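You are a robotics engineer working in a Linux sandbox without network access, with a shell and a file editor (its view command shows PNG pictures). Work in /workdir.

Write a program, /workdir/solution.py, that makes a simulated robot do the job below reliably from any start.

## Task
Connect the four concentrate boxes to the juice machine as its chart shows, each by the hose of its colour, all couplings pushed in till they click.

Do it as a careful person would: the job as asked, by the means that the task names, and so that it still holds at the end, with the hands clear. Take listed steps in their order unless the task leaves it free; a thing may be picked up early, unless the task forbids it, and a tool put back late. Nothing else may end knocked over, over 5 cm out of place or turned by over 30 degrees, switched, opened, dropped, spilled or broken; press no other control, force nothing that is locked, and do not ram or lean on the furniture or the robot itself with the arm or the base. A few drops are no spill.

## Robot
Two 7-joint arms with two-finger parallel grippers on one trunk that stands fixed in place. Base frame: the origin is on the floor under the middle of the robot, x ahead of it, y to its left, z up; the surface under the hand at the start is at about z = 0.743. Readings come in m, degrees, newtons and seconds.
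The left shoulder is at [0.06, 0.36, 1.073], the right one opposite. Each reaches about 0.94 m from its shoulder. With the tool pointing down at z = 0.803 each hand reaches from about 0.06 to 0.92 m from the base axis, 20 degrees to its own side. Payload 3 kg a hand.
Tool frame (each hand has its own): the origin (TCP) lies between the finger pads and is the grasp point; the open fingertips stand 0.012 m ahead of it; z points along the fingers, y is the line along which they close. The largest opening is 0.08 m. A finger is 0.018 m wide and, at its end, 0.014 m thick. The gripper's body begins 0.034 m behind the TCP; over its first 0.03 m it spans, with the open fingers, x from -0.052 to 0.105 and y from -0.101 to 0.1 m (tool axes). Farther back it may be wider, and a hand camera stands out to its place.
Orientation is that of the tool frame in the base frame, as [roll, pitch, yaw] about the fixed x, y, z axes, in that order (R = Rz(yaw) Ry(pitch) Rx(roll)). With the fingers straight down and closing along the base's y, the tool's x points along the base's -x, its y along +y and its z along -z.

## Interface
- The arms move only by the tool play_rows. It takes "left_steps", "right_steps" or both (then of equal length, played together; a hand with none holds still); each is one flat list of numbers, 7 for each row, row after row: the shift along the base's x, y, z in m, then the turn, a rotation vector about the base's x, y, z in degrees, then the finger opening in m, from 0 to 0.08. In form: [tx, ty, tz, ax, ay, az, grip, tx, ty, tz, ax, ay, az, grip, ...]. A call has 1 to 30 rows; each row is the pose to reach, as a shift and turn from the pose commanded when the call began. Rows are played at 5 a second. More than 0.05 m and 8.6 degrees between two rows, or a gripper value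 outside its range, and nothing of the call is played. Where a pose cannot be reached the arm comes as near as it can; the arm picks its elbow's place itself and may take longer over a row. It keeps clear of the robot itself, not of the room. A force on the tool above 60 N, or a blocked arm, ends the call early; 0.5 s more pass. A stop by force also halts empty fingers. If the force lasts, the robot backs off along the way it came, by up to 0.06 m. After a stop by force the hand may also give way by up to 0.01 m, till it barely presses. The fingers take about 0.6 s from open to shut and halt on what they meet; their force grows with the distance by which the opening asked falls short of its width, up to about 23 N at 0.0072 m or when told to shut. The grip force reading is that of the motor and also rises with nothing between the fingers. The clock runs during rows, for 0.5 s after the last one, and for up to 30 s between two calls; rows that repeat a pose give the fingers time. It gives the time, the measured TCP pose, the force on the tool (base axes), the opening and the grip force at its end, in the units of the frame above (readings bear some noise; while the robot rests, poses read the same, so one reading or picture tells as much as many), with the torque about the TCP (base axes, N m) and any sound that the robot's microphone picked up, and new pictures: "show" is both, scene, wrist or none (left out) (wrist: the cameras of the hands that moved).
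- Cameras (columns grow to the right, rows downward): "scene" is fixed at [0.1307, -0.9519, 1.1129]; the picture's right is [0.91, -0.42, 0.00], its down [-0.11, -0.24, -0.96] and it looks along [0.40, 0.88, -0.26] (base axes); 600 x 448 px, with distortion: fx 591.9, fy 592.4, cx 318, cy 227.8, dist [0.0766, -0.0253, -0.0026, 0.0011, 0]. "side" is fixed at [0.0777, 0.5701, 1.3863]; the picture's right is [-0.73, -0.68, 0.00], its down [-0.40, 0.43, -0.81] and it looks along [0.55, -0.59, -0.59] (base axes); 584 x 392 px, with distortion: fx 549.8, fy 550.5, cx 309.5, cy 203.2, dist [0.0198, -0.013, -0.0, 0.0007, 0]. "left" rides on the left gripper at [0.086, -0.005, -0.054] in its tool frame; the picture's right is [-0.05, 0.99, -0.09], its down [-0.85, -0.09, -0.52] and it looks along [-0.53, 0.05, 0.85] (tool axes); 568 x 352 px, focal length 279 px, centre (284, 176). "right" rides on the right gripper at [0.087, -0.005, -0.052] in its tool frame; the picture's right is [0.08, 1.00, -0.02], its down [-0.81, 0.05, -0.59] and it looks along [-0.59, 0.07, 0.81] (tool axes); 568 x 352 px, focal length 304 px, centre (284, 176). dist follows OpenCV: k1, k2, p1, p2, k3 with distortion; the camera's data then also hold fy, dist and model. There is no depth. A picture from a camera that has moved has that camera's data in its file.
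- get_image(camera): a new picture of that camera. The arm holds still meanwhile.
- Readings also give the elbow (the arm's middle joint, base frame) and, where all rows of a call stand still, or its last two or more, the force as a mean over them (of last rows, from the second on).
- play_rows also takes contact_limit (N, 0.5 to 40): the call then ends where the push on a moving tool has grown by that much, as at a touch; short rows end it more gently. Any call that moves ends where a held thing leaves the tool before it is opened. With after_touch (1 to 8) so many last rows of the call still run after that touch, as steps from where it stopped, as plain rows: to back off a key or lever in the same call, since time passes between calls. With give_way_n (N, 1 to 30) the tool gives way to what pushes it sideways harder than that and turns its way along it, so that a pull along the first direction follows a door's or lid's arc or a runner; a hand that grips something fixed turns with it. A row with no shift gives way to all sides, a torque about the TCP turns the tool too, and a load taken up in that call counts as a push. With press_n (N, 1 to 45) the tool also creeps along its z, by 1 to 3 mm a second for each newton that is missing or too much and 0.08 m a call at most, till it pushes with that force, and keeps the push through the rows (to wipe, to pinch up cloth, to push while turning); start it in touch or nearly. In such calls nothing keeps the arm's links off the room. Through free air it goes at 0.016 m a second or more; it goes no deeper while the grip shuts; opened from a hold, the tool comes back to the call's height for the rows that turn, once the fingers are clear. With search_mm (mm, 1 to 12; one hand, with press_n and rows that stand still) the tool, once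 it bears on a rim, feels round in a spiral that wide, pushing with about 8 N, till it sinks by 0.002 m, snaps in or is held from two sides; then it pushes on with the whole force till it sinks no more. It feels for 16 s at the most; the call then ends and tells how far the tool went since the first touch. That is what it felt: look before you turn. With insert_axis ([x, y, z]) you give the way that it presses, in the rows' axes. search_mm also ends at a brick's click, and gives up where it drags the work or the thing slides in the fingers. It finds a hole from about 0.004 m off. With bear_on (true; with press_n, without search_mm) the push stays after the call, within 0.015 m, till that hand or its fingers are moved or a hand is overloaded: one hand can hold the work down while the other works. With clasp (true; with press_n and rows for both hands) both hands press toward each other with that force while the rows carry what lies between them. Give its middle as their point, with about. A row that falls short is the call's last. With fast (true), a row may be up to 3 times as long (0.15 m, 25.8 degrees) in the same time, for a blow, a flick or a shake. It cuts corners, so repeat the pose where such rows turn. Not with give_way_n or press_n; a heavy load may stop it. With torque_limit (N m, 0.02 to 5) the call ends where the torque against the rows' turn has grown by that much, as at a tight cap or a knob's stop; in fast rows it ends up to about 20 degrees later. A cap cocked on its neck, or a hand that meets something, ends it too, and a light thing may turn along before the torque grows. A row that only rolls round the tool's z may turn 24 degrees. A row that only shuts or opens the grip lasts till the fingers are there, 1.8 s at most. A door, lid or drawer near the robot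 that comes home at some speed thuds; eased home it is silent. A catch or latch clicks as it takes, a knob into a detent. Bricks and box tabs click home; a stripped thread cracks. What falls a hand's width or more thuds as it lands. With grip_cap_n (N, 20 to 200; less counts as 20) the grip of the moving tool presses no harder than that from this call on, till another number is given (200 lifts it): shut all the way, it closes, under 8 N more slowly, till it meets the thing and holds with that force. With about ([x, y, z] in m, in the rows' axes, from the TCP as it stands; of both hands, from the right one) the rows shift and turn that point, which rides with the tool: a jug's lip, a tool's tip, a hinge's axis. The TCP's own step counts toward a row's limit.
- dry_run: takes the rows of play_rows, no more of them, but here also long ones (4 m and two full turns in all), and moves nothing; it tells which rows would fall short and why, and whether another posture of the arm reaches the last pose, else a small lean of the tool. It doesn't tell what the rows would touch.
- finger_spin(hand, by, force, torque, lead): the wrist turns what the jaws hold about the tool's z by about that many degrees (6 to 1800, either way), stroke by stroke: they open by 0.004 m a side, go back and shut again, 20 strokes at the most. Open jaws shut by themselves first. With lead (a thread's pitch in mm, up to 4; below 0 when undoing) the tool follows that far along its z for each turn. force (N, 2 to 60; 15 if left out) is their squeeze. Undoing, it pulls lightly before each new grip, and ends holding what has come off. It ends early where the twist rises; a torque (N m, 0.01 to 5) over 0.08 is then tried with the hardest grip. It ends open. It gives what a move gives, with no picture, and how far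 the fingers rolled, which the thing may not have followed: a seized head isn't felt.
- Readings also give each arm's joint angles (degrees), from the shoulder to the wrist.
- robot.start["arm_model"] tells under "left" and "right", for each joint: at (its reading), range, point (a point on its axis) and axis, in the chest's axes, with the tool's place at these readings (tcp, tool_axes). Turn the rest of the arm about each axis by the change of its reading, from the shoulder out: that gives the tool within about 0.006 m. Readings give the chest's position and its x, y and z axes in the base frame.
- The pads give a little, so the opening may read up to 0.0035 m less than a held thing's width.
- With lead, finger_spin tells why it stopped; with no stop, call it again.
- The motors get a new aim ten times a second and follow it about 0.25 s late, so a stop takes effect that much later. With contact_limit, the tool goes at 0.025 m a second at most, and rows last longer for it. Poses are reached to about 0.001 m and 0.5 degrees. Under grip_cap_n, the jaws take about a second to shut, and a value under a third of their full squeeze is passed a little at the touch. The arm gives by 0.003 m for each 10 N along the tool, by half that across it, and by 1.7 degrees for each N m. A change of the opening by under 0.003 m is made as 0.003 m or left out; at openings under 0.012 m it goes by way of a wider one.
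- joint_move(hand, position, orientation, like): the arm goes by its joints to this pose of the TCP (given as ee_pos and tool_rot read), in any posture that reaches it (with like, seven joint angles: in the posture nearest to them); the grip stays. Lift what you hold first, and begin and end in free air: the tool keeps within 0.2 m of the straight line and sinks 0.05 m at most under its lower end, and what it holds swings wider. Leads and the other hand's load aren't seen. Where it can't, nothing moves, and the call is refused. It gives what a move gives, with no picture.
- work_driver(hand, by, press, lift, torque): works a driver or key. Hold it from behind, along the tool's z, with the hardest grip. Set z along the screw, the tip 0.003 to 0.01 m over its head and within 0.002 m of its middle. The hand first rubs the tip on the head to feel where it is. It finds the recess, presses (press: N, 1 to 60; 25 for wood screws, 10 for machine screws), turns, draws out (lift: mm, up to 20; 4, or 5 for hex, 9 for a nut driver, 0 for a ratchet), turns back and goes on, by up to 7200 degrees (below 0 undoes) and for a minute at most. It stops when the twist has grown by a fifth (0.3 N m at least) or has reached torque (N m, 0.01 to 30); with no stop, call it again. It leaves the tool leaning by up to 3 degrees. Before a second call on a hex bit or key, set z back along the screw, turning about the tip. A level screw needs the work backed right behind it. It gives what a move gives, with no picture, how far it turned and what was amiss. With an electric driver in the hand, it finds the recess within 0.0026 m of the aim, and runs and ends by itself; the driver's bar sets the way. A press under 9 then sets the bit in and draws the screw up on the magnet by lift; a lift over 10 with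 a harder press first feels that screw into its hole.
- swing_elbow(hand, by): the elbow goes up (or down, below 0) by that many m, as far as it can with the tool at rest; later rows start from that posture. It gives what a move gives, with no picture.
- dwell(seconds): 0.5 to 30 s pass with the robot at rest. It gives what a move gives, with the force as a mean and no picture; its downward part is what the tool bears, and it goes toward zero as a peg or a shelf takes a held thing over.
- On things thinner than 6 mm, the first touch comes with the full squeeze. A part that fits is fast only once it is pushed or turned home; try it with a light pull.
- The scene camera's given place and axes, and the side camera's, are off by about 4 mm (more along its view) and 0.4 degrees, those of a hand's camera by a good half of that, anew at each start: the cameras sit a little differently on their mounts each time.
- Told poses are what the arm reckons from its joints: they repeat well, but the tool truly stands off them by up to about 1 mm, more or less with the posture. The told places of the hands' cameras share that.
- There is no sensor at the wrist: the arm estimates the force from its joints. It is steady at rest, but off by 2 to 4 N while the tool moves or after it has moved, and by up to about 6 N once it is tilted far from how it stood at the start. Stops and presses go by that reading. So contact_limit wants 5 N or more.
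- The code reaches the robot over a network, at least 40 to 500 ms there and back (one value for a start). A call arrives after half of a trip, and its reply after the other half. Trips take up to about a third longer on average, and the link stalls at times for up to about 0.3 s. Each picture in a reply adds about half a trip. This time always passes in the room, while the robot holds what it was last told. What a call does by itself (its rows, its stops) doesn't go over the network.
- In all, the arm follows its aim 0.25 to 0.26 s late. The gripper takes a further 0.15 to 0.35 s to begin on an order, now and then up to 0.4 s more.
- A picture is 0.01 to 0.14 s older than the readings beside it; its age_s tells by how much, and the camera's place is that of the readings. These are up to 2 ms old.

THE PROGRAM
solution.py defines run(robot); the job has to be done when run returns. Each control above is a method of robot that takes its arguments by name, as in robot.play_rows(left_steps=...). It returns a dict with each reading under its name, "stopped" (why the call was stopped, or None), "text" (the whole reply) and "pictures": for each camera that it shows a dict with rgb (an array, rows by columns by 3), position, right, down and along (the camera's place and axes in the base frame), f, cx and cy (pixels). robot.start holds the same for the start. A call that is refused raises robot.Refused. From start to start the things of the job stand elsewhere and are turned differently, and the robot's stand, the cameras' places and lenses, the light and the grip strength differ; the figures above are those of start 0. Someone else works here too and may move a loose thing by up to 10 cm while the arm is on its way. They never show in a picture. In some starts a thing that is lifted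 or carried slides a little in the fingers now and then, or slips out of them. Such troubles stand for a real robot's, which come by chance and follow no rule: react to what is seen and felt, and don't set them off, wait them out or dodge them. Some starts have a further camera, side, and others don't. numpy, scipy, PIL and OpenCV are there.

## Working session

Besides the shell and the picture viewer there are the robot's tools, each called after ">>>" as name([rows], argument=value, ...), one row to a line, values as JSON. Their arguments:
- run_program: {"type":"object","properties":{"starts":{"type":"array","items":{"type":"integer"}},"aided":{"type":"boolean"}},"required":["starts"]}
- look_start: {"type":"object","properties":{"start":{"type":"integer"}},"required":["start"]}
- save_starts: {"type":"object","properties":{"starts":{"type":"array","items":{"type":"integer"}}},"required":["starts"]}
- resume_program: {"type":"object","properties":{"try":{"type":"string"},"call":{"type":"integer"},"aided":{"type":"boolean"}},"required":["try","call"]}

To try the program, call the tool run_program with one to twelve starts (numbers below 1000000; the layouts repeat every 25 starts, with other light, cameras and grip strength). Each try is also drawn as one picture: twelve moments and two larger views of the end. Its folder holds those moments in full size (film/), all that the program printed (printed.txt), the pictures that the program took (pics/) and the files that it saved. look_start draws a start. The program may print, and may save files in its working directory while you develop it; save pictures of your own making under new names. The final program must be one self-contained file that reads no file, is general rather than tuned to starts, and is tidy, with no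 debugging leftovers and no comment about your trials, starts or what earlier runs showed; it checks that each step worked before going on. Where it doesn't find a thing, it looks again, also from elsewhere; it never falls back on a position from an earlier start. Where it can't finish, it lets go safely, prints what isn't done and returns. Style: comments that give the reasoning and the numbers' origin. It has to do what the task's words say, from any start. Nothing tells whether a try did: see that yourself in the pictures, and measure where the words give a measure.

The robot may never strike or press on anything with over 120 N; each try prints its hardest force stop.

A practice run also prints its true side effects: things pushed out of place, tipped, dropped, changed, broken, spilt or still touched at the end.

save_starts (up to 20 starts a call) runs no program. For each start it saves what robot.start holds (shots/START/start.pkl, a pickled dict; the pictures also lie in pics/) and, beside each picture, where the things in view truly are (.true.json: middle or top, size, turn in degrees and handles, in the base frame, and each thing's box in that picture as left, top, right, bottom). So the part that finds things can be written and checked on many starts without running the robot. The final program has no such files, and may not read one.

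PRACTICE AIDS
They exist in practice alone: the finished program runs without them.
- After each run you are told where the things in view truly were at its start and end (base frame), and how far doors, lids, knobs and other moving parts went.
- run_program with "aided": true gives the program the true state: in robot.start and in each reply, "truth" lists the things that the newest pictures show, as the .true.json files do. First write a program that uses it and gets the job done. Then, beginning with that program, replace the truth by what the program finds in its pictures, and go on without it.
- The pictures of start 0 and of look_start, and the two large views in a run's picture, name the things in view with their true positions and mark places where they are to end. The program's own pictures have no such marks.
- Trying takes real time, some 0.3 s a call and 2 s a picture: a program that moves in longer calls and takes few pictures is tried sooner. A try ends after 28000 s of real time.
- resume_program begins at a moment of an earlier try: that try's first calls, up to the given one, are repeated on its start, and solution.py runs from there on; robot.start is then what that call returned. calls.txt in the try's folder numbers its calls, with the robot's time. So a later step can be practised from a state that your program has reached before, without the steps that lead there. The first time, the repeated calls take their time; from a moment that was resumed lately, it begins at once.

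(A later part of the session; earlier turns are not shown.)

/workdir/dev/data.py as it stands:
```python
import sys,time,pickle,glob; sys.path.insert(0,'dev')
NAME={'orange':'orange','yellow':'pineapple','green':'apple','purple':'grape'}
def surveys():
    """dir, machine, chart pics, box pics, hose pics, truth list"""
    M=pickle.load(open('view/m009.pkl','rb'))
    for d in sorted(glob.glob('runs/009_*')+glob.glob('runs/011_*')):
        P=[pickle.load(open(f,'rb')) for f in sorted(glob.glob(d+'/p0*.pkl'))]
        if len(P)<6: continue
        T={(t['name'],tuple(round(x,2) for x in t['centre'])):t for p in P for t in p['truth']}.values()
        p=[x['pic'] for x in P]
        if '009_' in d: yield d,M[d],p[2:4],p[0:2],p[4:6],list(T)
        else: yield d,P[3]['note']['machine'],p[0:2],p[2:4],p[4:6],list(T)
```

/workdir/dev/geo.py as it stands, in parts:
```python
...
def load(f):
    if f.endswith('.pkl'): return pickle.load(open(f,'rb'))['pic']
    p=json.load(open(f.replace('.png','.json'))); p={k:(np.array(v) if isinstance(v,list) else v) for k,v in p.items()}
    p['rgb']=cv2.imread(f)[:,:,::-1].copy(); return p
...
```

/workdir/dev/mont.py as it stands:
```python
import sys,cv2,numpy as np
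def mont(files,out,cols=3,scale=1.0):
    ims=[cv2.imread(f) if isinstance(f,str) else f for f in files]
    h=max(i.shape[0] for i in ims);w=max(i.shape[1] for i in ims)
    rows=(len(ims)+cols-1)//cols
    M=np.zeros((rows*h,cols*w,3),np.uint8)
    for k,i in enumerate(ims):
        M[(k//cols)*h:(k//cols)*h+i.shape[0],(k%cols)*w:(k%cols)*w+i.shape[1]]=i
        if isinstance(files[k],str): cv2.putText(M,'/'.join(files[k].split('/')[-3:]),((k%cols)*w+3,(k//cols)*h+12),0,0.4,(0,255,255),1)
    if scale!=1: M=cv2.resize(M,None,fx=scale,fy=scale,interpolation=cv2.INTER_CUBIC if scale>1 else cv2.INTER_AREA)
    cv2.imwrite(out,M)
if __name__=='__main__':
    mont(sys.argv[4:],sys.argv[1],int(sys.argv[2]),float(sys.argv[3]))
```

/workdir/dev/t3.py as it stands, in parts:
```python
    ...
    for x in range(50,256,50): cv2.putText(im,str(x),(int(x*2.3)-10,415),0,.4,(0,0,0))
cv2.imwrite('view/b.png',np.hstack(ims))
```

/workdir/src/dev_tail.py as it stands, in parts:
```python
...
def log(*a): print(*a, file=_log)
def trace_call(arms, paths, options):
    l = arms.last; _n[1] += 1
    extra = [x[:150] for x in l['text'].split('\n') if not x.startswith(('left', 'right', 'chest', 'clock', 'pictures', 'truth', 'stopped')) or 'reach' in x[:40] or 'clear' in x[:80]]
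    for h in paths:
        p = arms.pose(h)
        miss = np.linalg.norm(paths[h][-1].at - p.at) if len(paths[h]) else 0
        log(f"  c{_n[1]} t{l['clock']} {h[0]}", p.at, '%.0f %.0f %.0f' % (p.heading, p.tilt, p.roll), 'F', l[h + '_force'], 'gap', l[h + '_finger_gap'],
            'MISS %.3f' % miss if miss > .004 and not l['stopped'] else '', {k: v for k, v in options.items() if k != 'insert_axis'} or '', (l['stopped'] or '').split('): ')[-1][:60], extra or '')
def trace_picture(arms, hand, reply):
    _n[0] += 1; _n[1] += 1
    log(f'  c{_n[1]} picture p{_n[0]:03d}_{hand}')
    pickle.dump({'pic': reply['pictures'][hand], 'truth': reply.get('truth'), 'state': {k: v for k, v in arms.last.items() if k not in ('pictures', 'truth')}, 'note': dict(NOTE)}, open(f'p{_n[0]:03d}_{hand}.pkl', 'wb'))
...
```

```bash
cd /workdir && cat > src/a_head.py <<'E'
"""Connect four concentrate boxes to the juice machine, each by the hose of its colour."""
import itertools
from dataclasses import dataclass

import cv2
import numpy as np
from scipy import ndimage
from scipy.spatial.transform import Rotation

UP = np.array([0.0, 0.0, 1.0])
HANDS = {"left": 1, "right": -1}  # the sign of y on each hand's side
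COLOURS = ("orange", "yellow", "green", "purple")  # by rising hue

# Sizes of the parts in m, by triangulation from the hand cameras and by touch.
BOX_DEPTH, BOX_WIDTH, BOX_HEIGHT = 0.16, 0.105, 0.19
HOLE_HEIGHT = 0.05  # of ports and box sockets alike
HEX_LENGTH, HEX_WIDTH, NIPPLE_LENGTH = 0.030, 0.018, 0.016
HOSE_WIDTH = 0.007

# Once the machine is found, everything is reckoned in its frame: the origin lies on the table
# under the middle of the port block's face, x leads into the machine and y to the left.
PORT_Y = (0.087, 0.029, -0.029, -0.087)  # ports 1 to 4
ROW_Z = (0.325, 0.271, 0.217, 0.163)  # chart rows 1 to 4
CHART_X = 0.049
RAIL_X, RAIL_END_Y = 0.165, 0.5  # the fixed rail behind the boxes
EDGE_X, EDGE_Y = -0.333, 0.6  # the table's front and side edges
# Outlines on the table are rectangles: x, y, heading, half length, half width.
CABINET = np.array([0.249, 0, 0, 0.2, 0.154])
PORT_BLOCK = np.array([0.025, 0, 0, 0.025, 0.124])


# ---------------------------------------------------------------------------------- geometry

def direction(heading):
    """The level unit vector at a heading in degrees, or at each of many."""
    angle = np.radians(heading)
    return np.stack([np.cos(angle), np.sin(angle), np.zeros_like(angle)], -1)


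def heading_of(vector):
    return np.degrees(np.arctan2(vector[..., 1], vector[..., 0]))


def wrap(angle, period=360):
    return (angle + period / 2) % period - period / 2


def steps(low, high, step):
    """From low to high, both included."""
    return np.arange(low, high + step / 2, step)


def ramp(value, low, high):
    return np.clip((value - low) / (high - low), 0, 1)


@dataclass
class Frame:
    """An upright frame: a place and a heading in degrees."""
    origin: np.ndarray
    heading: float = 0.0

    @property
    def axes(self):
        return np.array([direction(self.heading), direction(self.heading + 90), UP])

    def world(self, points):
        return self.origin + np.asarray(points) @ self.axes

    def local(self, points):
        return (np.asarray(points) - self.origin) @ self.axes.T


def grid(x, y, z):
    """All points with these coordinates; two ranges and one number make a plane."""
    return np.squeeze(np.stack(np.meshgrid(x, y, z, indexing="ij"), -1))


def rectangle(place, heading, back, front, half_width):
    """The outline that reaches from back to front of a place along a heading; also for arrays."""
    middle = place[..., :2] + direction(heading)[..., :2] * (front + back) / 2
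    parts = (middle[..., 0], middle[..., 1], heading, (front - back) / 2, half_width)
    return np.stack(np.broadcast_arrays(*parts), -1)


def box_outline(place, heading):
    return rectangle(place, heading, -BOX_DEPTH / 2, BOX_DEPTH / 2, BOX_WIDTH / 2)


def gap(outlines, obstacles):
    """The gap from each outline to the nearest obstacle, along the best separating axis; below 0
    where they overlap."""
    def beyond_sides(one, other):
        x, y, heading, length, width = np.moveaxis(one, -1, 0)
        dx, dy = other[..., 0] - x, other[..., 1] - y
        own, turn = np.radians(heading), np.radians(other[..., 2] - heading)
        cos, sin = np.abs(np.cos(turn)), np.abs(np.sin(turn))
        return np.maximum(
            np.abs(dx * np.cos(own) + dy * np.sin(own)) - length - other[..., 3] * cos - other[..., 4] * sin,
            np.abs(dy * np.cos(own) - dx * np.sin(own)) - width - other[..., 3] * sin - other[..., 4] * cos)

    return np.min([np.maximum(beyond_sides(outlines, obstacle), beyond_sides(obstacle, outlines))
                   for obstacle in obstacles], 0)


E
cat > src/b_see.py <<'E'
# ------------------------------------------------------------------------------------ seeing

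class View:
    """A hand camera's picture that can be read at points given in a frame."""

    def __init__(self, picture, frame, cast=1.0):
        self.position = frame.local(picture["position"])
        self.axes = np.array([picture["right"], picture["down"], picture["along"]]) @ frame.axes.T
        self.focal, self.centre = picture["f"], np.array([picture["cx"], picture["cy"]])
        rgb = np.asarray(picture["rgb"], np.float32)
        # The colour cast is divided out, less so near 255, where clipping has already removed it.
        self.rgb = np.float32(rgb / (cast + (1 - cast) * (rgb / 255) ** 12))
        self.layers = colour_layers(self.rgb)

    def pixels(self, points):
        seen = (np.asarray(points) - self.position) @ self.axes.T
        return seen[..., :2] / np.maximum(seen[..., 2:], 1e-3) * self.focal + self.centre

    def read(self, points, image=None):
        """The picture, or a layer of its size, at a grid of points; 0 where out of view."""
        at = np.float32(self.pixels(points))
        return cv2.remap(self.rgb if image is None else image, at, None, cv2.INTER_LINEAR)

    def blank(self, corners):
        """Take a convex thing out of the colour layers."""
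        pixels = np.clip(self.pixels(corners.reshape(-1, 3)), -20000, 20000)
        for layer in self.layers.values():
            cv2.fillConvexPoly(layer, cv2.convexHull(np.int32(pixels)), 0)


def nearest_view(views, point):
    return min(views, key=lambda view: np.linalg.norm(view.position - point))


def colour_layers(rgb):
    """For each colour, from 0 to 1, how clearly each pixel has it."""
    hue, saturation, value = cv2.split(cv2.cvtColor(rgb, cv2.COLOR_RGB2HSV))
    vivid = ramp(saturation, 0.08, 0.33) * ramp(saturation * value, 15, 40)
    # Floor tiles and bare cardboard are faintly warm, so warm colours have to be stronger.
    warm = ramp(saturation, 0.12, 0.42) * ramp(saturation * value, 35, 65) * (hue > 10) * (hue < 75)
    # Bright light shifts orange toward yellow, so the border between them rises with it.
    yellow = ramp(hue - 8.5 * ramp(value, 120, 220), 33, 39)
    layers = (warm * (1 - yellow), warm * yellow,
              vivid * (hue >= 75) * (hue < 150), vivid * (hue > 250) * (hue < 320))
    return dict(zip(COLOURS, np.float32(layers)))


def colour_cast(view):
    """A camera's colour cast, from the grey steel of the table."""
    table = view.read(grid(steps(-0.32, -0.08, 0.004), steps(-0.55, 0.55, 0.004), 0))
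    high, low = table.max(2), table.min(2)
    grey = table[(low > 0.6 * high) & (high > 60) & (high < 235)]
    return np.median(grey / grey.mean(1, keepdims=True), 0) if len(grey) else 1.0


def main_hue(rgb):
    """The hue of a patch's paint; lettering covers less than half of it."""
    hue, saturation, value = cv2.split(cv2.cvtColor(rgb, cv2.COLOR_RGB2HSV))
    purity = saturation * value / (value + 40)
    return np.median(hue[purity >= np.median(purity)])


def by_hue(hues):
    """Which of four hues is each colour's, by their order; None unless they are four distinct ones."""
    if len(hues) != len(COLOURS) or np.diff(np.sort(hues)).min() < 8:
        return None
    return dict(zip(COLOURS, np.argsort(hues)))


def match(image, template, mask=None):
    """Normalised correlation of a template at each place where it lies wholly in the image."""
    mask = None if mask is None else np.uint8(mask)
    score = cv2.matchTemplate(image, np.float32(template), cv2.TM_CCOEFF_NORMED, mask=mask)
    return np.where(np.abs(score) <= 1, score, 0)


def cover(image, template):
    """The image's mean under a template, at the same places as match."""
    return cv2.matchTemplate(image, np.float32(template / template.sum()), cv2.TM_CCORR)


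def peaks(score, cells_apart, least):
    return np.argwhere((score == ndimage.maximum_filter(score, int(cells_apart))) & (score > least))


def distinct(fits, apart):
    """Of (score, frame) pairs, best first, those that don't lie near a better one."""
    kept = []
    for score, frame in sorted(fits, key=lambda fit: -fit[0]):
        if all(np.linalg.norm(frame.origin - other.origin) > apart for _, other in kept):
            kept.append((score, frame))
    return kept


def best_of(fits):
    """The frame of the best of some (score, frame) pairs; None if there are none."""
    return max(fits, key=lambda fit: fit[0], default=(0, None))[1]


def padded(offsets, span):
    """The range that a template of this span covers when shifted by each of the offsets."""
    return offsets[0] + span[0] + (span[1] - span[0]) * np.arange(len(offsets) + len(span) - 1)


def fit_chart(views, guess, turns, xs, y_reach, z_reach, step):
    """Machine frames near a guess in which the chart's pattern of ink fits, with their scores."""
    y, z = steps(-0.14, 0.14, step), steps(0.133, 0.359, step)
    Y, Z = np.meshgrid(y, z, indexing="ij")
    off_row = np.min([np.abs(Z - row) for row in ROW_Z], 0)
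    off_number, off_label = np.abs(Y - 0.1105), np.abs(Y + 0.056)
    ink = (off_row < 0.0225) & ((off_number < 0.0215) | (off_label < 0.078))
    ink |= (off_row < 0.005) & (np.abs(Y) < 0.13) | (Z > 0.356)  # joining lines, heading
    lettering = (off_row < 0.019) & ((off_number < 0.015) | (off_label < 0.052))
    ys, zs = steps(-y_reach, y_reach, step), steps(-z_reach, z_reach, step)
    paleness = [view.rgb.min(2) for view in views]  # every ink is dark in some channel
    for turn, x in itertools.product(turns, xs):
        frame = Frame(guess.origin, guess.heading + turn)
        plane = frame.world(grid(CHART_X + x, padded(ys, y), padded(zs, z)))
        score = np.mean([match(view.read(plane, pale), ~ink, ~lettering)
                         for view, pale in zip(views, paleness)], 0)
        for i, j in peaks(score, 0.05 / step, 0.45):
            yield score[i, j], Frame(frame.world([x, ys[i], zs[j]]), frame.heading)


def find_machine(views):
    """The machine's frame, or None if its chart isn't seen."""
    ahead = Frame(np.array([0.78, 0.0, 0.743]))  # within reach, at the told height of the table
    rough = best_of(fit_chart(views, ahead, steps(-30, 30, 6), steps(-0.24, 0.24, 0.012), 0.6, 0.03, 0.005))
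    if rough is None:
        return None
    fine = fit_chart(views, rough, steps(-5, 5, 0.5), steps(-0.012, 0.012, 0.002), 0.012, 0.009, 0.0015)
    return best_of(fit for fit in fine if fit[0] > 0.6)


def read_chart(views):
    """The index of the port for each colour, or None if the labels aren't clear."""
    labels = [grid(CHART_X, steps(-0.13, 0.018, 0.002), z + steps(-0.019, 0.019, 0.002)) for z in ROW_Z]
    return by_hue([main_hue(np.vstack([view.read(label) for view in views])) for label in labels])


def fit_boxes(view, guess, turns, reach, step):
    """Frames near a guess in which a box's top, coloured with a white tape along it, fits."""
    x, y = steps(-0.088, 0.088, step), steps(-0.06, 0.06, step)
    X, Y = np.meshgrid(x, y, indexing="ij")
    top, middle = (np.abs(X) < BOX_DEPTH / 2) & (np.abs(Y) < BOX_WIDTH / 2), np.abs(Y) < 0.021
    shifts = steps(-reach, reach, step)
    # The light comes from above, so a top is paler than the sides, but much brighter.
    value, paleness = view.rgb.max(2), view.rgb.min(2)
    paint = ramp(value - paleness, 10, 45) * value
    for turn in turns:
        frame = Frame(guess.origin, guess.heading + turn)
        plane = frame.world(grid(padded(shifts, x), padded(shifts, y), BOX_HEIGHT))
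        painted, pale = view.read(plane, paint), view.read(plane, paleness)
        score = (match(painted, top & ~middle) + match(pale, top & middle, top | middle)) / 2
        score *= ramp(cover(painted, top & ~middle), 0, 80)
        for i, j in peaks(score, 0.1 / step, 0.45):
            yield score[i, j], Frame(frame.world([shifts[i], shifts[j], 0]), frame.heading)


def box_hue(view, box):
    """A number that orders boxes as their colours. Glare blurs the tops' orange and yellow, which
    the sides keep apart at 24 and 44 degrees; other hues there may be reflections."""
    x, y, _ = box.local(view.position)
    across, band = steps(-0.045, 0.045, 0.003), steps(0.115, 0.175, 0.003)
    side = (grid(np.sign(x) * BOX_DEPTH / 2, across, band) if abs(x) > abs(y)
            else grid(across, np.sign(y) * BOX_WIDTH / 2, band))
    top = grid(across, [-0.045, -0.037, -0.03, 0.03, 0.037, 0.045], BOX_HEIGHT)
    return main_hue(view.read(box.world(top))) + np.clip(main_hue(view.read(box.world(side))), 20, 45)


def find_boxes(views):
    """By colour, the frame under each box's middle, with x from its socket to its back; None
    unless all four are seen."""
    rough = [fit for view in views
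             for fit in fit_boxes(view, Frame(np.zeros(3)), steps(-90, 80, 10), 0.7, 0.008)]
    fine = [fit for _, guess in distinct(rough, 0.1)[:6]
            for fit in fit_boxes(nearest_view(views, guess.origin), guess, steps(-10, 10, 1), 0.018, 0.001)]
    # A box's ends look alike from above; the socket is in the one toward the table's front.
    boxes = [Frame(box.origin, wrap(box.heading, 180)) for score, box in distinct(fine, 0.1)[:4] if score > 0.6]
    order = by_hue([box_hue(nearest_view(views, box.origin), box) for box in boxes])
    log('boxes', ' | '.join('%.2f h%.0f %.3f %.3f %.0f' % (s, box_hue(nearest_view(views, b.origin), b), *b.origin[:2], wrap(b.heading, 180)) for s, b in sorted(distinct(fine, .1), key=lambda f: -f[1].origin[1])))  #dev
    return order and {colour: boxes[index] for colour, index in order.items()}


def fit_couplings(view, colour, middle, headings, x_reach, y_reach, step):
    """Frames in a level area in which a coupling of a colour fits, with their scores. A
    coupling's frame lies in the middle of its hexagon and heads for the nipple."""
    span = steps(-0.042, 0.042, step)
    xs, ys = steps(-x_reach, x_reach, step), steps(-y_reach, y_reach, step)
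    image = view.read(middle + grid(padded(xs, span), padded(ys, span), 0), view.layers[colour])
    scores = []
    for heading in headings:
        X, Y, _ = np.moveaxis(Frame(np.zeros(3), heading).local(grid(span, span, 0)), -1, 0)
        hexagon = ramp(HEX_LENGTH / 2 - np.abs(X), -step, step) * ramp(0.0102 - np.abs(Y), -step, step)
        # Behind the hexagon come 10 mm of bare ferrule, then the hose; the nipple is white.
        hose = (X < -0.025) * ramp(HOSE_WIDTH / 2 - np.abs(Y), -0.002, 0.002)
        near = (X > -0.04) & (X < 0.034) & (np.abs(Y) < np.where(np.abs(X) < 0.024, 0.017, 0.008))
        near &= (np.abs(X) > 0.015) | (np.abs(Y) > 0.004)  # the upper flat may glare white
        scores.append(match(image, hexagon + hose, near) * ramp(cover(image, hexagon * near), 0.1, 0.3))
    best, which = np.max(scores, 0), np.argmax(scores, 0)
    for i, j in peaks(best, 0.03 / step, 0.55):
        yield best[i, j], Frame(middle + [xs[i], ys[j], 0], headings[which[i, j]])


E
cat > src/c_move.py <<'E'
# ------------------------------------------------------------------------------------ moving

FINGERS_DOWN = Rotation.from_euler("y", 180, degrees=True)


@dataclass
class Pose:
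    """A tool pose. The fingers point down and lean by tilt toward the heading, by roll to its
    left; they close across the heading, and the camera trails behind."""
    at: np.ndarray
    heading: float
    tilt: float = 0.0
    roll: float = 0.0

    @property
    def rotation(self):
        angles = [self.heading, -self.tilt, self.roll]
        return Rotation.from_euler("ZYX", angles, degrees=True) * FINGERS_DOWN

    def shifted(self, by):
        return Pose(self.at + by, self.heading, self.tilt, self.roll)

    def at_height(self, z):
        return self.shifted((z - self.at[2]) * UP)

    def way_to(self, goal, step):
        """Poses up to the goal, at most step m and 8 degrees apart (a row may turn 8.6)."""
        start, end = (np.array([*pose.at, pose.heading, pose.tilt, pose.roll]) for pose in (self, goal))
        change = end - start
        turn = np.hypot(abs(change[3]) + abs(change[5]), change[4])
        count = int(max(np.linalg.norm(change[:3]) / step, turn / 8)) + 1
        return [Pose(row[:3], *row[3:]) for row in np.linspace(start, end, count + 1)[1:]]


def camera_pose(place, heading, tilt):
    """The tool pose that puts the hand's camera at a place."""
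    pose = Pose(np.asarray(place), heading, tilt)
    return pose.shifted(-pose.rotation.apply([0.086, -0.005, -0.053]))


class Arms:
    """The robot, moved by poses in a frame, with its latest readings."""

    def __init__(self, robot):
        self.robot, self.last = robot, robot.start
        self.model = robot.start["arm_model"]
        self.frame = Frame(np.zeros(3))
        self.opening = dict.fromkeys(HANDS, 0.08)

    def pose(self, hand):
        rotation = Rotation.from_euler("xyz", self.last[f"{hand}_tool_rot"], degrees=True)
        heading, pitch, roll = (rotation * FINGERS_DOWN.inv()).as_euler("ZYX", degrees=True)
        at = self.frame.local(self.last[f"{hand}_ee_pos"])
        return Pose(at, self.unwound(hand, at, heading - self.frame.heading), -pitch, roll)

    def gap(self, hand):
        return self.last[f"{hand}_finger_gap"]

    def force(self, hand):
        return self.frame.axes @ self.last[f"{hand}_force"]

    def shoulder(self, hand):
        return self.frame.local(np.add(self.last["chest position"], self.model[hand]["point"][0]))

    def easy_heading(self, hand, at):
        """The heading at which the wrist's last joint is in mid range: with the fingers down, that
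        joint reads the heading less the bearing from the shoulder."""
        return np.mean(self.model[hand]["range"][-1]) + heading_of(at - self.shoulder(hand))

    def unwound(self, hand, at, heading):
        """The same heading, as the number that the wrist gets to without passing its limit."""
        easy = self.easy_heading(hand, at)
        return easy + wrap(heading - easy)

    def reserve(self, hand, at, heading, tilt):
        """How far inside the arm's reach poses lie, in m; a degree of the wrist counts as 1 mm.
        The wrist is 0.207 m behind the TCP and gets 0.79 m from the shoulder."""
        fingers = np.sin(np.radians(tilt)) * direction(heading) - np.cos(np.radians(tilt)) * UP
        wrist = at - 0.207 * fingers
        stretch = np.linalg.norm(wrist - self.shoulder(hand), axis=-1)
        twist = np.abs(wrap(heading - self.easy_heading(hand, wrist)))
        return np.minimum(np.minimum(0.79 - stretch, stretch - 0.24), (152 - twist) / 1000)

    def play(self, paths, step=0.045, hold=0, **options):
        """Take each hand through its poses, then rest for hold rows. False if it was stopped."""
        rows = {}
        for hand, path in paths.items():
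            rows[hand] = [self.pose(hand)]
            for goal in path:
                goal = Pose(goal.at, self.unwound(hand, goal.at, goal.heading), goal.tilt, goal.roll)
                rows[hand] += rows[hand][-1].way_to(goal, step)
        count = max(map(len, rows.values())) + hold
        # 20 rows a call keep its whole turn under the 180 degrees that a rotation vector can tell.
        for first in range(1, count, 20):
            call = {}
            for hand, poses in rows.items():
                poses = poses + poses[-1:] * (count - len(poses))
                start = poses[first - 1]
                call[f"{hand}_steps"] = [
                    float(number) for pose in poses[first:first + 20] for number in (
                        *(pose.at - start.at) @ self.frame.axes,
                        *(pose.rotation * start.rotation.inv()).as_rotvec(degrees=True) @ self.frame.axes,
                        self.opening[hand])]
            self.last = self.robot.play_rows(**call, **options)
            trace_call(self, paths, options, first + 20 >= count)  #dev
            if self.last["stopped"]:
                return False
        return True

    def move(self, hand, *path, **options):
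        return self.play({hand: path}, **options)

    def grip(self, hand, opening):
        self.opening[hand] = opening
        self.move(hand, hold=1)

    def picture(self, hand):
        reply = self.robot.get_image(camera=hand)
        trace_picture(self, hand, reply)  #dev
        return reply["pictures"][hand]


E
cat > src/d_push.py <<'E'
# ------------------------------------------------------------------- planning pushes on boxes
# A box slides at 8 to 17 N and a coupling takes up to 20 N to click, so each box has to stand
# square against the rail. It is too wide to grip; the shut fingertips push it there.

# Tilt and height of the pushing tool: low from the side, which can't tip a box, or else with
# the gripper's body above the boxes and only the fingers beside them.
PUSH_STYLES = ((45, 0.10), (25, 0.178), (8, 0.172))
PUSH_STEP = 0.005
FRICTION_RADIUS = 0.095  # a box bears on its corners
LONGEST_SPAN = 0.43  # from port to socket; the hose is 0.52 m long and needs two bends


@dataclass
class Push:
    colour: str
    hand: str
    path: list  # of tool poses, from the first touch on
    result: Frame
    effort: float


def is_backed(place, heading, slack=1.0):
    """Whether a box stands square against the rail."""
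    return (np.abs(heading) < 2 * slack) & (place[..., 0] > RAIL_X - BOX_DEPTH / 2 - 0.005 * slack)


def slot_limits(port_y):
    """Between which y a box has the rail behind it and is in reach of its hose."""
    return max(port_y - LONGEST_SPAN, 0.04 - RAIL_END_Y), min(port_y + LONGEST_SPAN, RAIL_END_Y - 0.04)


def cross(a, b):
    return a[..., 0] * b[..., 1] - a[..., 1] * b[..., 0]


def turned(points, heading):
    return points[..., :1] * direction(heading) + points[..., 1:2] * direction(heading + 90)


def slide(box, contacts, forces):
    """Places and headings, step by step, of a box that is pushed slowly at each of some points in
    some direction (both in its own frame), and whether it still moves freely. It moves along the
    sum of the forces and turns by their torque over the square of the friction radius."""
    place, heading = np.tile(box.origin, (len(forces), 1)), np.full(len(forces), float(box.heading))
    track = [(place, heading, np.full(len(forces), True))]
    for _ in range(44):
        force, arm = direction(heading + forces), turned(contacts, heading)
        spin = cross(arm, force) / FRICTION_RADIUS ** 2
        corner = (BOX_DEPTH * direction(heading)
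                  - BOX_WIDTH * np.sign(heading)[:, None] * direction(heading + 90)) / 2
        on_rail = (place + corner)[:, 0] > RAIL_X
        # The rail holds the hindmost corner still, or lets it slip with a friction of one half.
        lever = np.cross(UP, corner) / FRICTION_RADIUS
        speed = force + np.cross(UP, corner) * spin[:, None]
        holding = lever * ((lever * speed).sum(1) / (1 + (lever ** 2).sum(1)))[:, None] - speed
        way = direction(180 + np.clip(wrap(heading_of(holding) - 180), -27, 27))
        size = -speed[:, 0] / (way[:, 0] + lever[:, 0] * (lever * way).sum(1))
        reaction = way * (np.maximum(size, 0) * on_rail)[:, None]
        shift, spin = force + reaction, spin + cross(corner, reaction) / FRICTION_RADIUS ** 2
        advance = np.linalg.norm(shift + np.cross(UP, arm) * spin[:, None], axis=1)
        free = (advance > 0.4) & ~(on_rail & (np.abs((place + corner)[:, 1]) > RAIL_END_Y - 0.01))
        scale = PUSH_STEP / np.maximum(advance, 0.4)
        place, heading = place + shift * scale[:, None], heading + np.degrees(spin * scale)
        track.append((place, heading, free))
    return map(np.array, zip(*track))


def work_left(colour, place, heading, others, ports):
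    """About how many pushes a box still needs."""
    def slot(place, heading):  # where a push on its front would leave it
        return place[..., 1] + 0.11 * np.sin(np.radians(heading))

    y = slot(place, heading)
    astray = np.abs(y - np.clip(y, *slot_limits(PORT_Y[ports[colour]])))
    astray += np.maximum(0, CABINET[4] + BOX_WIDTH / 2 - np.abs(y))
    for other in others:
        astray += np.maximum(0, BOX_WIDTH + 0.005 - np.abs(y - slot(other.origin, other.heading)))
    done = is_backed(place, heading) & (astray < 0.005)
    return np.where(done, 0, 1.5 + np.abs(heading) / 30 + astray / 0.03)


def good_pushes(arms, colour, boxes, ports, count=10):
    """The most promising pushes on one box that keep box and hand clear of everything else."""
    faces, contacts, slants = [], [], []
    for face, share, slant in itertools.product((0, 90, -90, 180), (-1, -0.5, 0, 0.5, 1), (-20, 0, 20)):
        depth, width = (BOX_DEPTH, BOX_WIDTH) if face % 180 == 0 else (BOX_WIDTH, BOX_DEPTH)
        contacts.append(turned(np.array([-depth / 2, share * (width / 2 - 0.018)]), face))
        faces.append(face)
        slants.append(slant)
    faces, contacts, slants = np.array(faces), np.array(contacts), np.array(slants)
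    place, heading, free = slide(boxes[colour], contacts, faces + slants)
    others = [box for name, box in boxes.items() if name != colour]
    obstacles = [box_outline(box.origin, box.heading) for box in others] + [CABINET, PORT_BLOCK]
    room = gap(box_outline(place, heading), obstacles)
    free &= (room > np.minimum(0.006, room[0] - 0.001)) & (np.abs(heading) < 85)
    free &= (np.abs(place[..., 1]) < np.maximum(EDGE_Y - 0.1, np.abs(place[0, :, 1]) + 0.001))
    touch, facing = place + turned(contacts, heading), heading + faces
    travel = PUSH_STEP * np.arange(len(place))[:, None]
    left = work_left(colour, place, heading, others, ports)
    options = []
    for hand, (style, (tilt, height)) in itertools.product(HANDS, enumerate(PUSH_STYLES)):
        body = rectangle(touch, facing, -0.14, 0.045 - tilt / 900, 0.102)
        fingers = rectangle(touch, facing, -0.03 - tilt / 2500, 0, 0.018)
        clear = gap(body if height < 0.15 else fingers, obstacles) > 0.005
        clear &= gap(body, [CABINET]) > 0.012
        at = touch - fingertip_lead(tilt) * direction(facing) + height * UP
        possible = np.logical_and.accumulate(free & clear & (arms.reserve(hand, at, facing, tilt) > 0))
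        effort = 1 + 2 * travel + np.abs(slants) / 100 + 0.1 * style + 0.3 * (HANDS[hand] * place[0, 0, 1] < 0)
        total = np.where(possible & (travel > 0), left + effort, np.inf)
        options += [(total[end, k], k, end, hand, tilt, at, effort[end, k])
                    for k, end in enumerate(total.argmin(0)) if np.isfinite(total[end, k])]
    pushes = {}
    for _, k, end, hand, tilt, at, effort in sorted(options, key=lambda option: option[0]):
        # One push for each face and sense of turning keeps the choice varied.
        kind = (faces[k], np.round((heading[end, k] - heading[0, k]) / 15), np.round(place[end, k, 1] / 0.025))
        if kind not in pushes and len(pushes) < count:
            path = [Pose(at[i, k], facing[i, k], tilt) for i in range(end + 1)]
            pushes[kind] = Push(colour, hand, path, Frame(place[end, k], heading[end, k]), effort)
    return pushes.values()


def fingertip_lead(tilt):
    """How far the fingertips' front edge stands ahead of the TCP."""
    return 0.012 * np.sin(np.radians(tilt)) + 0.009 * np.cos(np.radians(tilt))


def plan_pushes(arms, boxes, movable, ports):
    """A short series of pushes that backs the movable boxes, or gets nearest to it: a beam search."""
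    def left(state):
        return sum(work_left(colour, state[colour].origin, state[colour].heading,
                             [box for name, box in state.items() if name != colour], ports)
                   for colour in movable)

    def cost(node):
        return 1.5 * left(node[1]) + sum(push.effort for push in node[0])

    beam, seen = [([], boxes)], []
    for _ in range(6):
        grown = [(pushes + [push], {**state, colour: push.result})
                 for pushes, state in beam for colour in movable
                 for push in good_pushes(arms, colour, state, ports)]
        beam = sorted(grown, key=cost)[:8]
        seen += beam
        if not beam or left(beam[0][1]) == 0:
            break
    return min(seen, key=lambda node: (left(node[1]) > 0, cost(node)), default=([], None))[0]


E
sed -i 's/def trace_call(arms, paths, options):/def trace_call(arms, paths, options, final=True):/; s/if len(paths\[h\]) else 0/if len(paths[h]) and final else 0/' src/dev_tail.py
cat > dev/lib.py <<'E'
from data import *
for f in sorted(glob.glob('src/[a-z]_*.py')): exec(compile(open(f).read(),f,'exec'))
from mont import mont
log=print
BGR=dict(zip(COLOURS,((0,110,255),(0,210,210),(0,170,0),(200,0,160))))
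class FakeRobot: start=pickle.load(open('shots/0/start.pkl','rb'))
E
cat > dev/t2.py <<'E'
from lib import *
B={}
for d,m,ch,bx,ho,T in surveys():
    m=Frame(*m); casts=[colour_cast(View(p,m)) for p in ho]
    ch,bx,ho=[[View(p,m,c) for p,c in zip(x,casts)] for x in(ch,bx,ho)]
    print(d[-3:],''.join(map(str,read_chart(ch).values())),end=' ')
    B[d[-3:]]=((m.origin,m.heading),{c:(b.origin,b.heading) for c,b in find_boxes(bx).items()})
pickle.dump(B,open('view/boxes.pkl','wb'))
E
cat > dev/t4.py <<'E'
from lib import *
B=pickle.load(open('view/boxes.pkl','rb')); ims=[]
for k,(m,bs) in B.items():
    a=Arms(FakeRobot); a.frame=Frame(*m); boxes={c:Frame(*b) for c,b in bs.items()}; ports=dict(zip(COLOURS,(1,2,3,0)))
    im=np.full((170,600,3),255,np.uint8); px=lambda p:(int(300-p[1]*480),int(100-p[0]*480))
    def draw(b,c,t=1): cv2.polylines(im,[np.array([px(b.world([i*.08,j*.0525,0])) for i,j in((1,1),(1,-1),(-1,-1),(-1,1))])],True,c,t)
    cv2.line(im,px((.165,.5)),px((.165,-.5)),(0,0,0)); cv2.rectangle(im,px((.049,.154)),px((.3,-.154)),(0,0,0))
    for c in boxes: draw(boxes[c],BGR[c],2)
    line=k; t0=time.time()
    for mv in(('orange','green'),('yellow','purple')):
        P=plan_pushes(a,boxes,mv,ports); line+=' ||'
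        for n,p in enumerate(P):
            boxes[p.colour]=p.result; draw(p.result,BGR[p.colour]); cv2.polylines(im,[np.array([px(q.at) for q in p.path])],False,(255,0,0)); cv2.putText(im,str(n+1),px(p.path[0].at),0,.4,(0,0,0))
            line+=' %s%s t%d>%d'%(p.colour[0],p.hand[0].upper(),p.path[0].tilt,p.result.heading)
        if not all(is_backed(boxes[c].origin,boxes[c].heading) for c in mv): line+=' FAIL'
    print(line,'%.1fs'%(time.time()-t0)); cv2.putText(im,k,(280,20),0,.5,(0,0,0)); ims.append(im)
mont(ims,'view/b.png',3,1)
E
python3 dev/t2.py | cut -c1-130 | head -30; python3 dev/t4.py
```

```text
200 1230 boxes 0.92 h67 0.055 0.408 39 | 0.91 h135 0.026 0.214 2 | 0.96 h333 0.029 -0.243 -8 | 0.93 h105 0.044 -0.410 -26
202 1230 boxes 0.90 h59 0.059 0.428 33 | 0.94 h129 0.024 0.257 18 | 0.92 h334 0.048 -0.259 -5 | 0.86 h102 0.073 -0.403 -8
204 1230 boxes 0.92 h68 0.008 0.407 13 | 0.94 h132 0.055 0.230 12 | 0.93 h329 0.035 -0.230 -20 | 0.91 h108 0.042 -0.406 -34
206 1230 boxes 0.92 h73 0.036 0.472 60 | 0.94 h130 0.026 0.273 25 | 0.94 h334 0.011 -0.245 -10 | 0.88 h107 0.047 -0.455 -32
208 1230 boxes 0.90 h64 0.013 0.419 -56 | 0.91 h135 0.046 0.213 2 | 0.95 h330 0.029 -0.227 7 | 0.91 h102 -0.004 -0.452 -77
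213 1230 boxes 0.91 h67 0.063 0.478 25 | 0.93 h134 0.006 0.233 1 | 0.95 h328 0.021 -0.221 -30 | 0.91 h94 0.018 -0.396 12
216 1230 boxes 0.90 h76 -0.026 0.447 39 | 0.89 h134 0.056 0.260 -51 | 0.95 h333 0.017 -0.231 -23 | 0.91 h108 0.014 -0.402 -45
218 1230 boxes 0.90 h78 0.053 0.403 -1 | 0.91 h134 0.043 0.217 -4 | 0.95 h329 0.027 -0.243 5 | 0.92 h104 -0.009 -0.388 14
219 1230 boxes 0.90 h73 0.054 0.440 46 | 0.93 h135 0.032 0.244 -17 | 0.94 h334 0.062 -0.279 0 | 0.92 h106 0.026 -0.447 -30
220 1230 boxes 0.92 h61 0.034 0.445 14 | 0.92 h127 0.009 0.226 26 | 0.91 h333 0.043 -0.224 -15 | 0.85 h105 0.068 -0.445 11
222 1230 boxes 0.92 h66 0.010 0.390 -29 | 0.92 h138 0.074 0.226 3 | 0.94 h328 0.013 -0.239 -8 | 0.90 h93 0.028 -0.455 -3
224 1230 boxes 0.90 h64 0.031 0.405 -45 | 0.93 h134 0.017 0.206 28 | 0.95 h330 0.036 -0.275 -10 | 0.91 h104 0.043 -0.454 -42
301 1230 boxes 0.91 h72 0.021 0.429 40 | 0.92 h133 0.028 0.213 15 | 0.95 h333 0.048 -0.227 0 | 0.89 h104 0.034 -0.395 39
305 1230 boxes 0.93 h60 0.032 0.383 26 | 0.96 h127 -0.002 0.222 -5 | 0.94 h330 0.043 -0.239 2 | 0.86 h105 0.012 -0.421 51
307 1230 boxes 0.91 h79 0.060 0.408 -7 | 0.95 h135 0.003 0.231 9 | 0.95 h332 0.073 -0.227 -6 | 0.92 h105 0.023 -0.382 7
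309 1230 boxes 0.90 h76 0.023 0.410 -5 | 0.92 h134 0.014 0.221 15 | 0.89 h328 0.017 -0.228 -14 | 0.74 h81 0.043 -0.406 3Traceback (most recent call last):
  File "/workdir/dev/t2.py", line 7, in <module>
    B[d[-3:]]=((m.origin,m.heading),{c:(b.origin,b.heading) for c,b in find_boxes(bx).items()})
                                                                       ^^^^^^^^^^^^^^^^^^^^
AttributeError: 'NoneType' object has no attribute 'items'
Traceback (most recent call last):
  File "/workdir/dev/t4.py", line 3, in <module>
    for k,(m,bs) in B.items():
          ^^^^^^
ValueError: not enough values to unpack (expected 2, got 1)
```

```bash
cd /workdir && python3 - <<'E'
s=open('src/b_see.py').read()
s=s.replace('''    return main_hue(view.read(box.world(top))) + np.clip(main_hue(view.read(box.world(side))), 20, 45)
''','''    top_hue, side_hue = (main_hue(view.read(box.world(patch))) for patch in (top, side))
    return max(top_hue, 60) + min(side_hue, 45)
''')
open('src/b_see.py','w').write(s)
E
python3 dev/t2.py | sed 's/ -\?0\.[0-9][0-9][0-9]//g' | cut -c1-100 | tail -9; python3 dev/t4.py
```

```text
307 1230 boxes 0.91 h87 -7 | 0.95 h135 9 | 0.95 h332 -6 | 0.92 h105 7
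309 1230 boxes 0.90 h88 -5 | 0.92 h134 15 | 0.89 h328 -14 | 0.74 h104 3
310 1230 boxes 0.89 h80 -11 | 0.48 h93 -12 | 0.89 h131 -1 | 0.94 h326 16 | 0.92 h102 15
311 1230 boxes 0.92 h86 -6 | 0.93 h132 18 | 0.93 h335 0 | 0.89 h105 9
312 1230 boxes 0.91 h84 -14 | 0.93 h133 6 | 0.95 h326 3 | 0.91 h103 16
314 1230 boxes 0.94 h79 28 | 0.94 h128 17 | 0.90 h325 -17 | 0.87 h107 -28
315 1230 boxes 0.93 h83 12 | 0.94 h130 18 | 0.94 h330 9 | 0.91 h103 -25
317 1230 boxes 0.91 h79 1 | 0.93 h129 17 | 0.95 h331 -6 | 0.91 h107 0
321 1230 boxes 0.91 h85 42 | 0.92 h131 -4 | 0.92 h328 -16 | 0.89 h105 34
200 || oL t45>1 gL t25>0 || yR t25>-1 pR t45>-1 0.7s
202 || oL t45>17 oL t25>0 gL t45>1 || yR t45>-1 pR t45>-1 1.1s
204 || oL t45>1 gL t45>1 || yR t25>0 pR t45>-1 0.7s
206 || oL t45>41 oL t25>5 gL t45>1 oL t25>0 || yR t45>-17 yR t45>-1 pR t45>-1 1.6s
208 || oL t25>-41 oL t45>-1 gL t25>0 || yR t45>-28 pR t45>1 yR t25>-1 1.4s
213 || oL t45>16 oL t25>1 gL t45>1 || pR t25>-1 yR t25>1 1.0s
216 || oL t45>18 oL t25>1 FAIL || yR t45>-28 yR t25>-1 pR t45>-1 2.3s
218 || gL t25>0 oL t45>-1 || pR t25>1 yR t45>1 0.5s
219 || oL t45>25 gL t25>-1 oL t45>0 || yR t45>-12 yR t25>-1 pR t45>0 1.4s
220 || oL t45>1 gL t45>0 || pR t45>-1 yR t45>1 0.7s
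222 || oL t25>0 gL t45>1 || pR t45>0 yR t45>-1 0.7s
224 || oL t25>-45 oL t45>-1 gL t45>1 || yR t45>-23 yR t25>-1 pR t45>0 1.4s
301 || oL t45>14 oL t45>1 gL t45>1 || pR t25>1 yR t25>1 1.1s
305 || oL t25>1 gL t45>0 gL t25>0 || yR t25>34 yR t45>1 pR t45>0 1.3s
307 || gL t45>0 oL t45>-1 || pR t25>-1 yR t45>0 0.7s
309 || oL t45>1 gL t45>0 || pR t25>0 yR t45>-1 0.7s
310 || gL t25>-1 oL t45>-1 || pR t25>1 yR t45>1 0.7s
311 || oL t25>0 gL t45>0 || yR t45>1 pR t25>0 0.7s
312 || gL t45>0 oL t45>0 || yR t25>0 pR t45>-1 0.7s
314 || oL t45>0 gL t25>1 oL t45>0 || yR t45>-1 pR t45>0 1.1s
315 || oL t45>0 gL t45>1 || yR t45>-42 yR t25>-1 pR t45>1 1.0s
317 || gL t25>0 oL t45>1 || pR t45>0 yR t45>0 0.7s
321 || oL t45>26 oL t25>1 gL t45>0 || yR t25>0 pR t45>-1 1.1s
```

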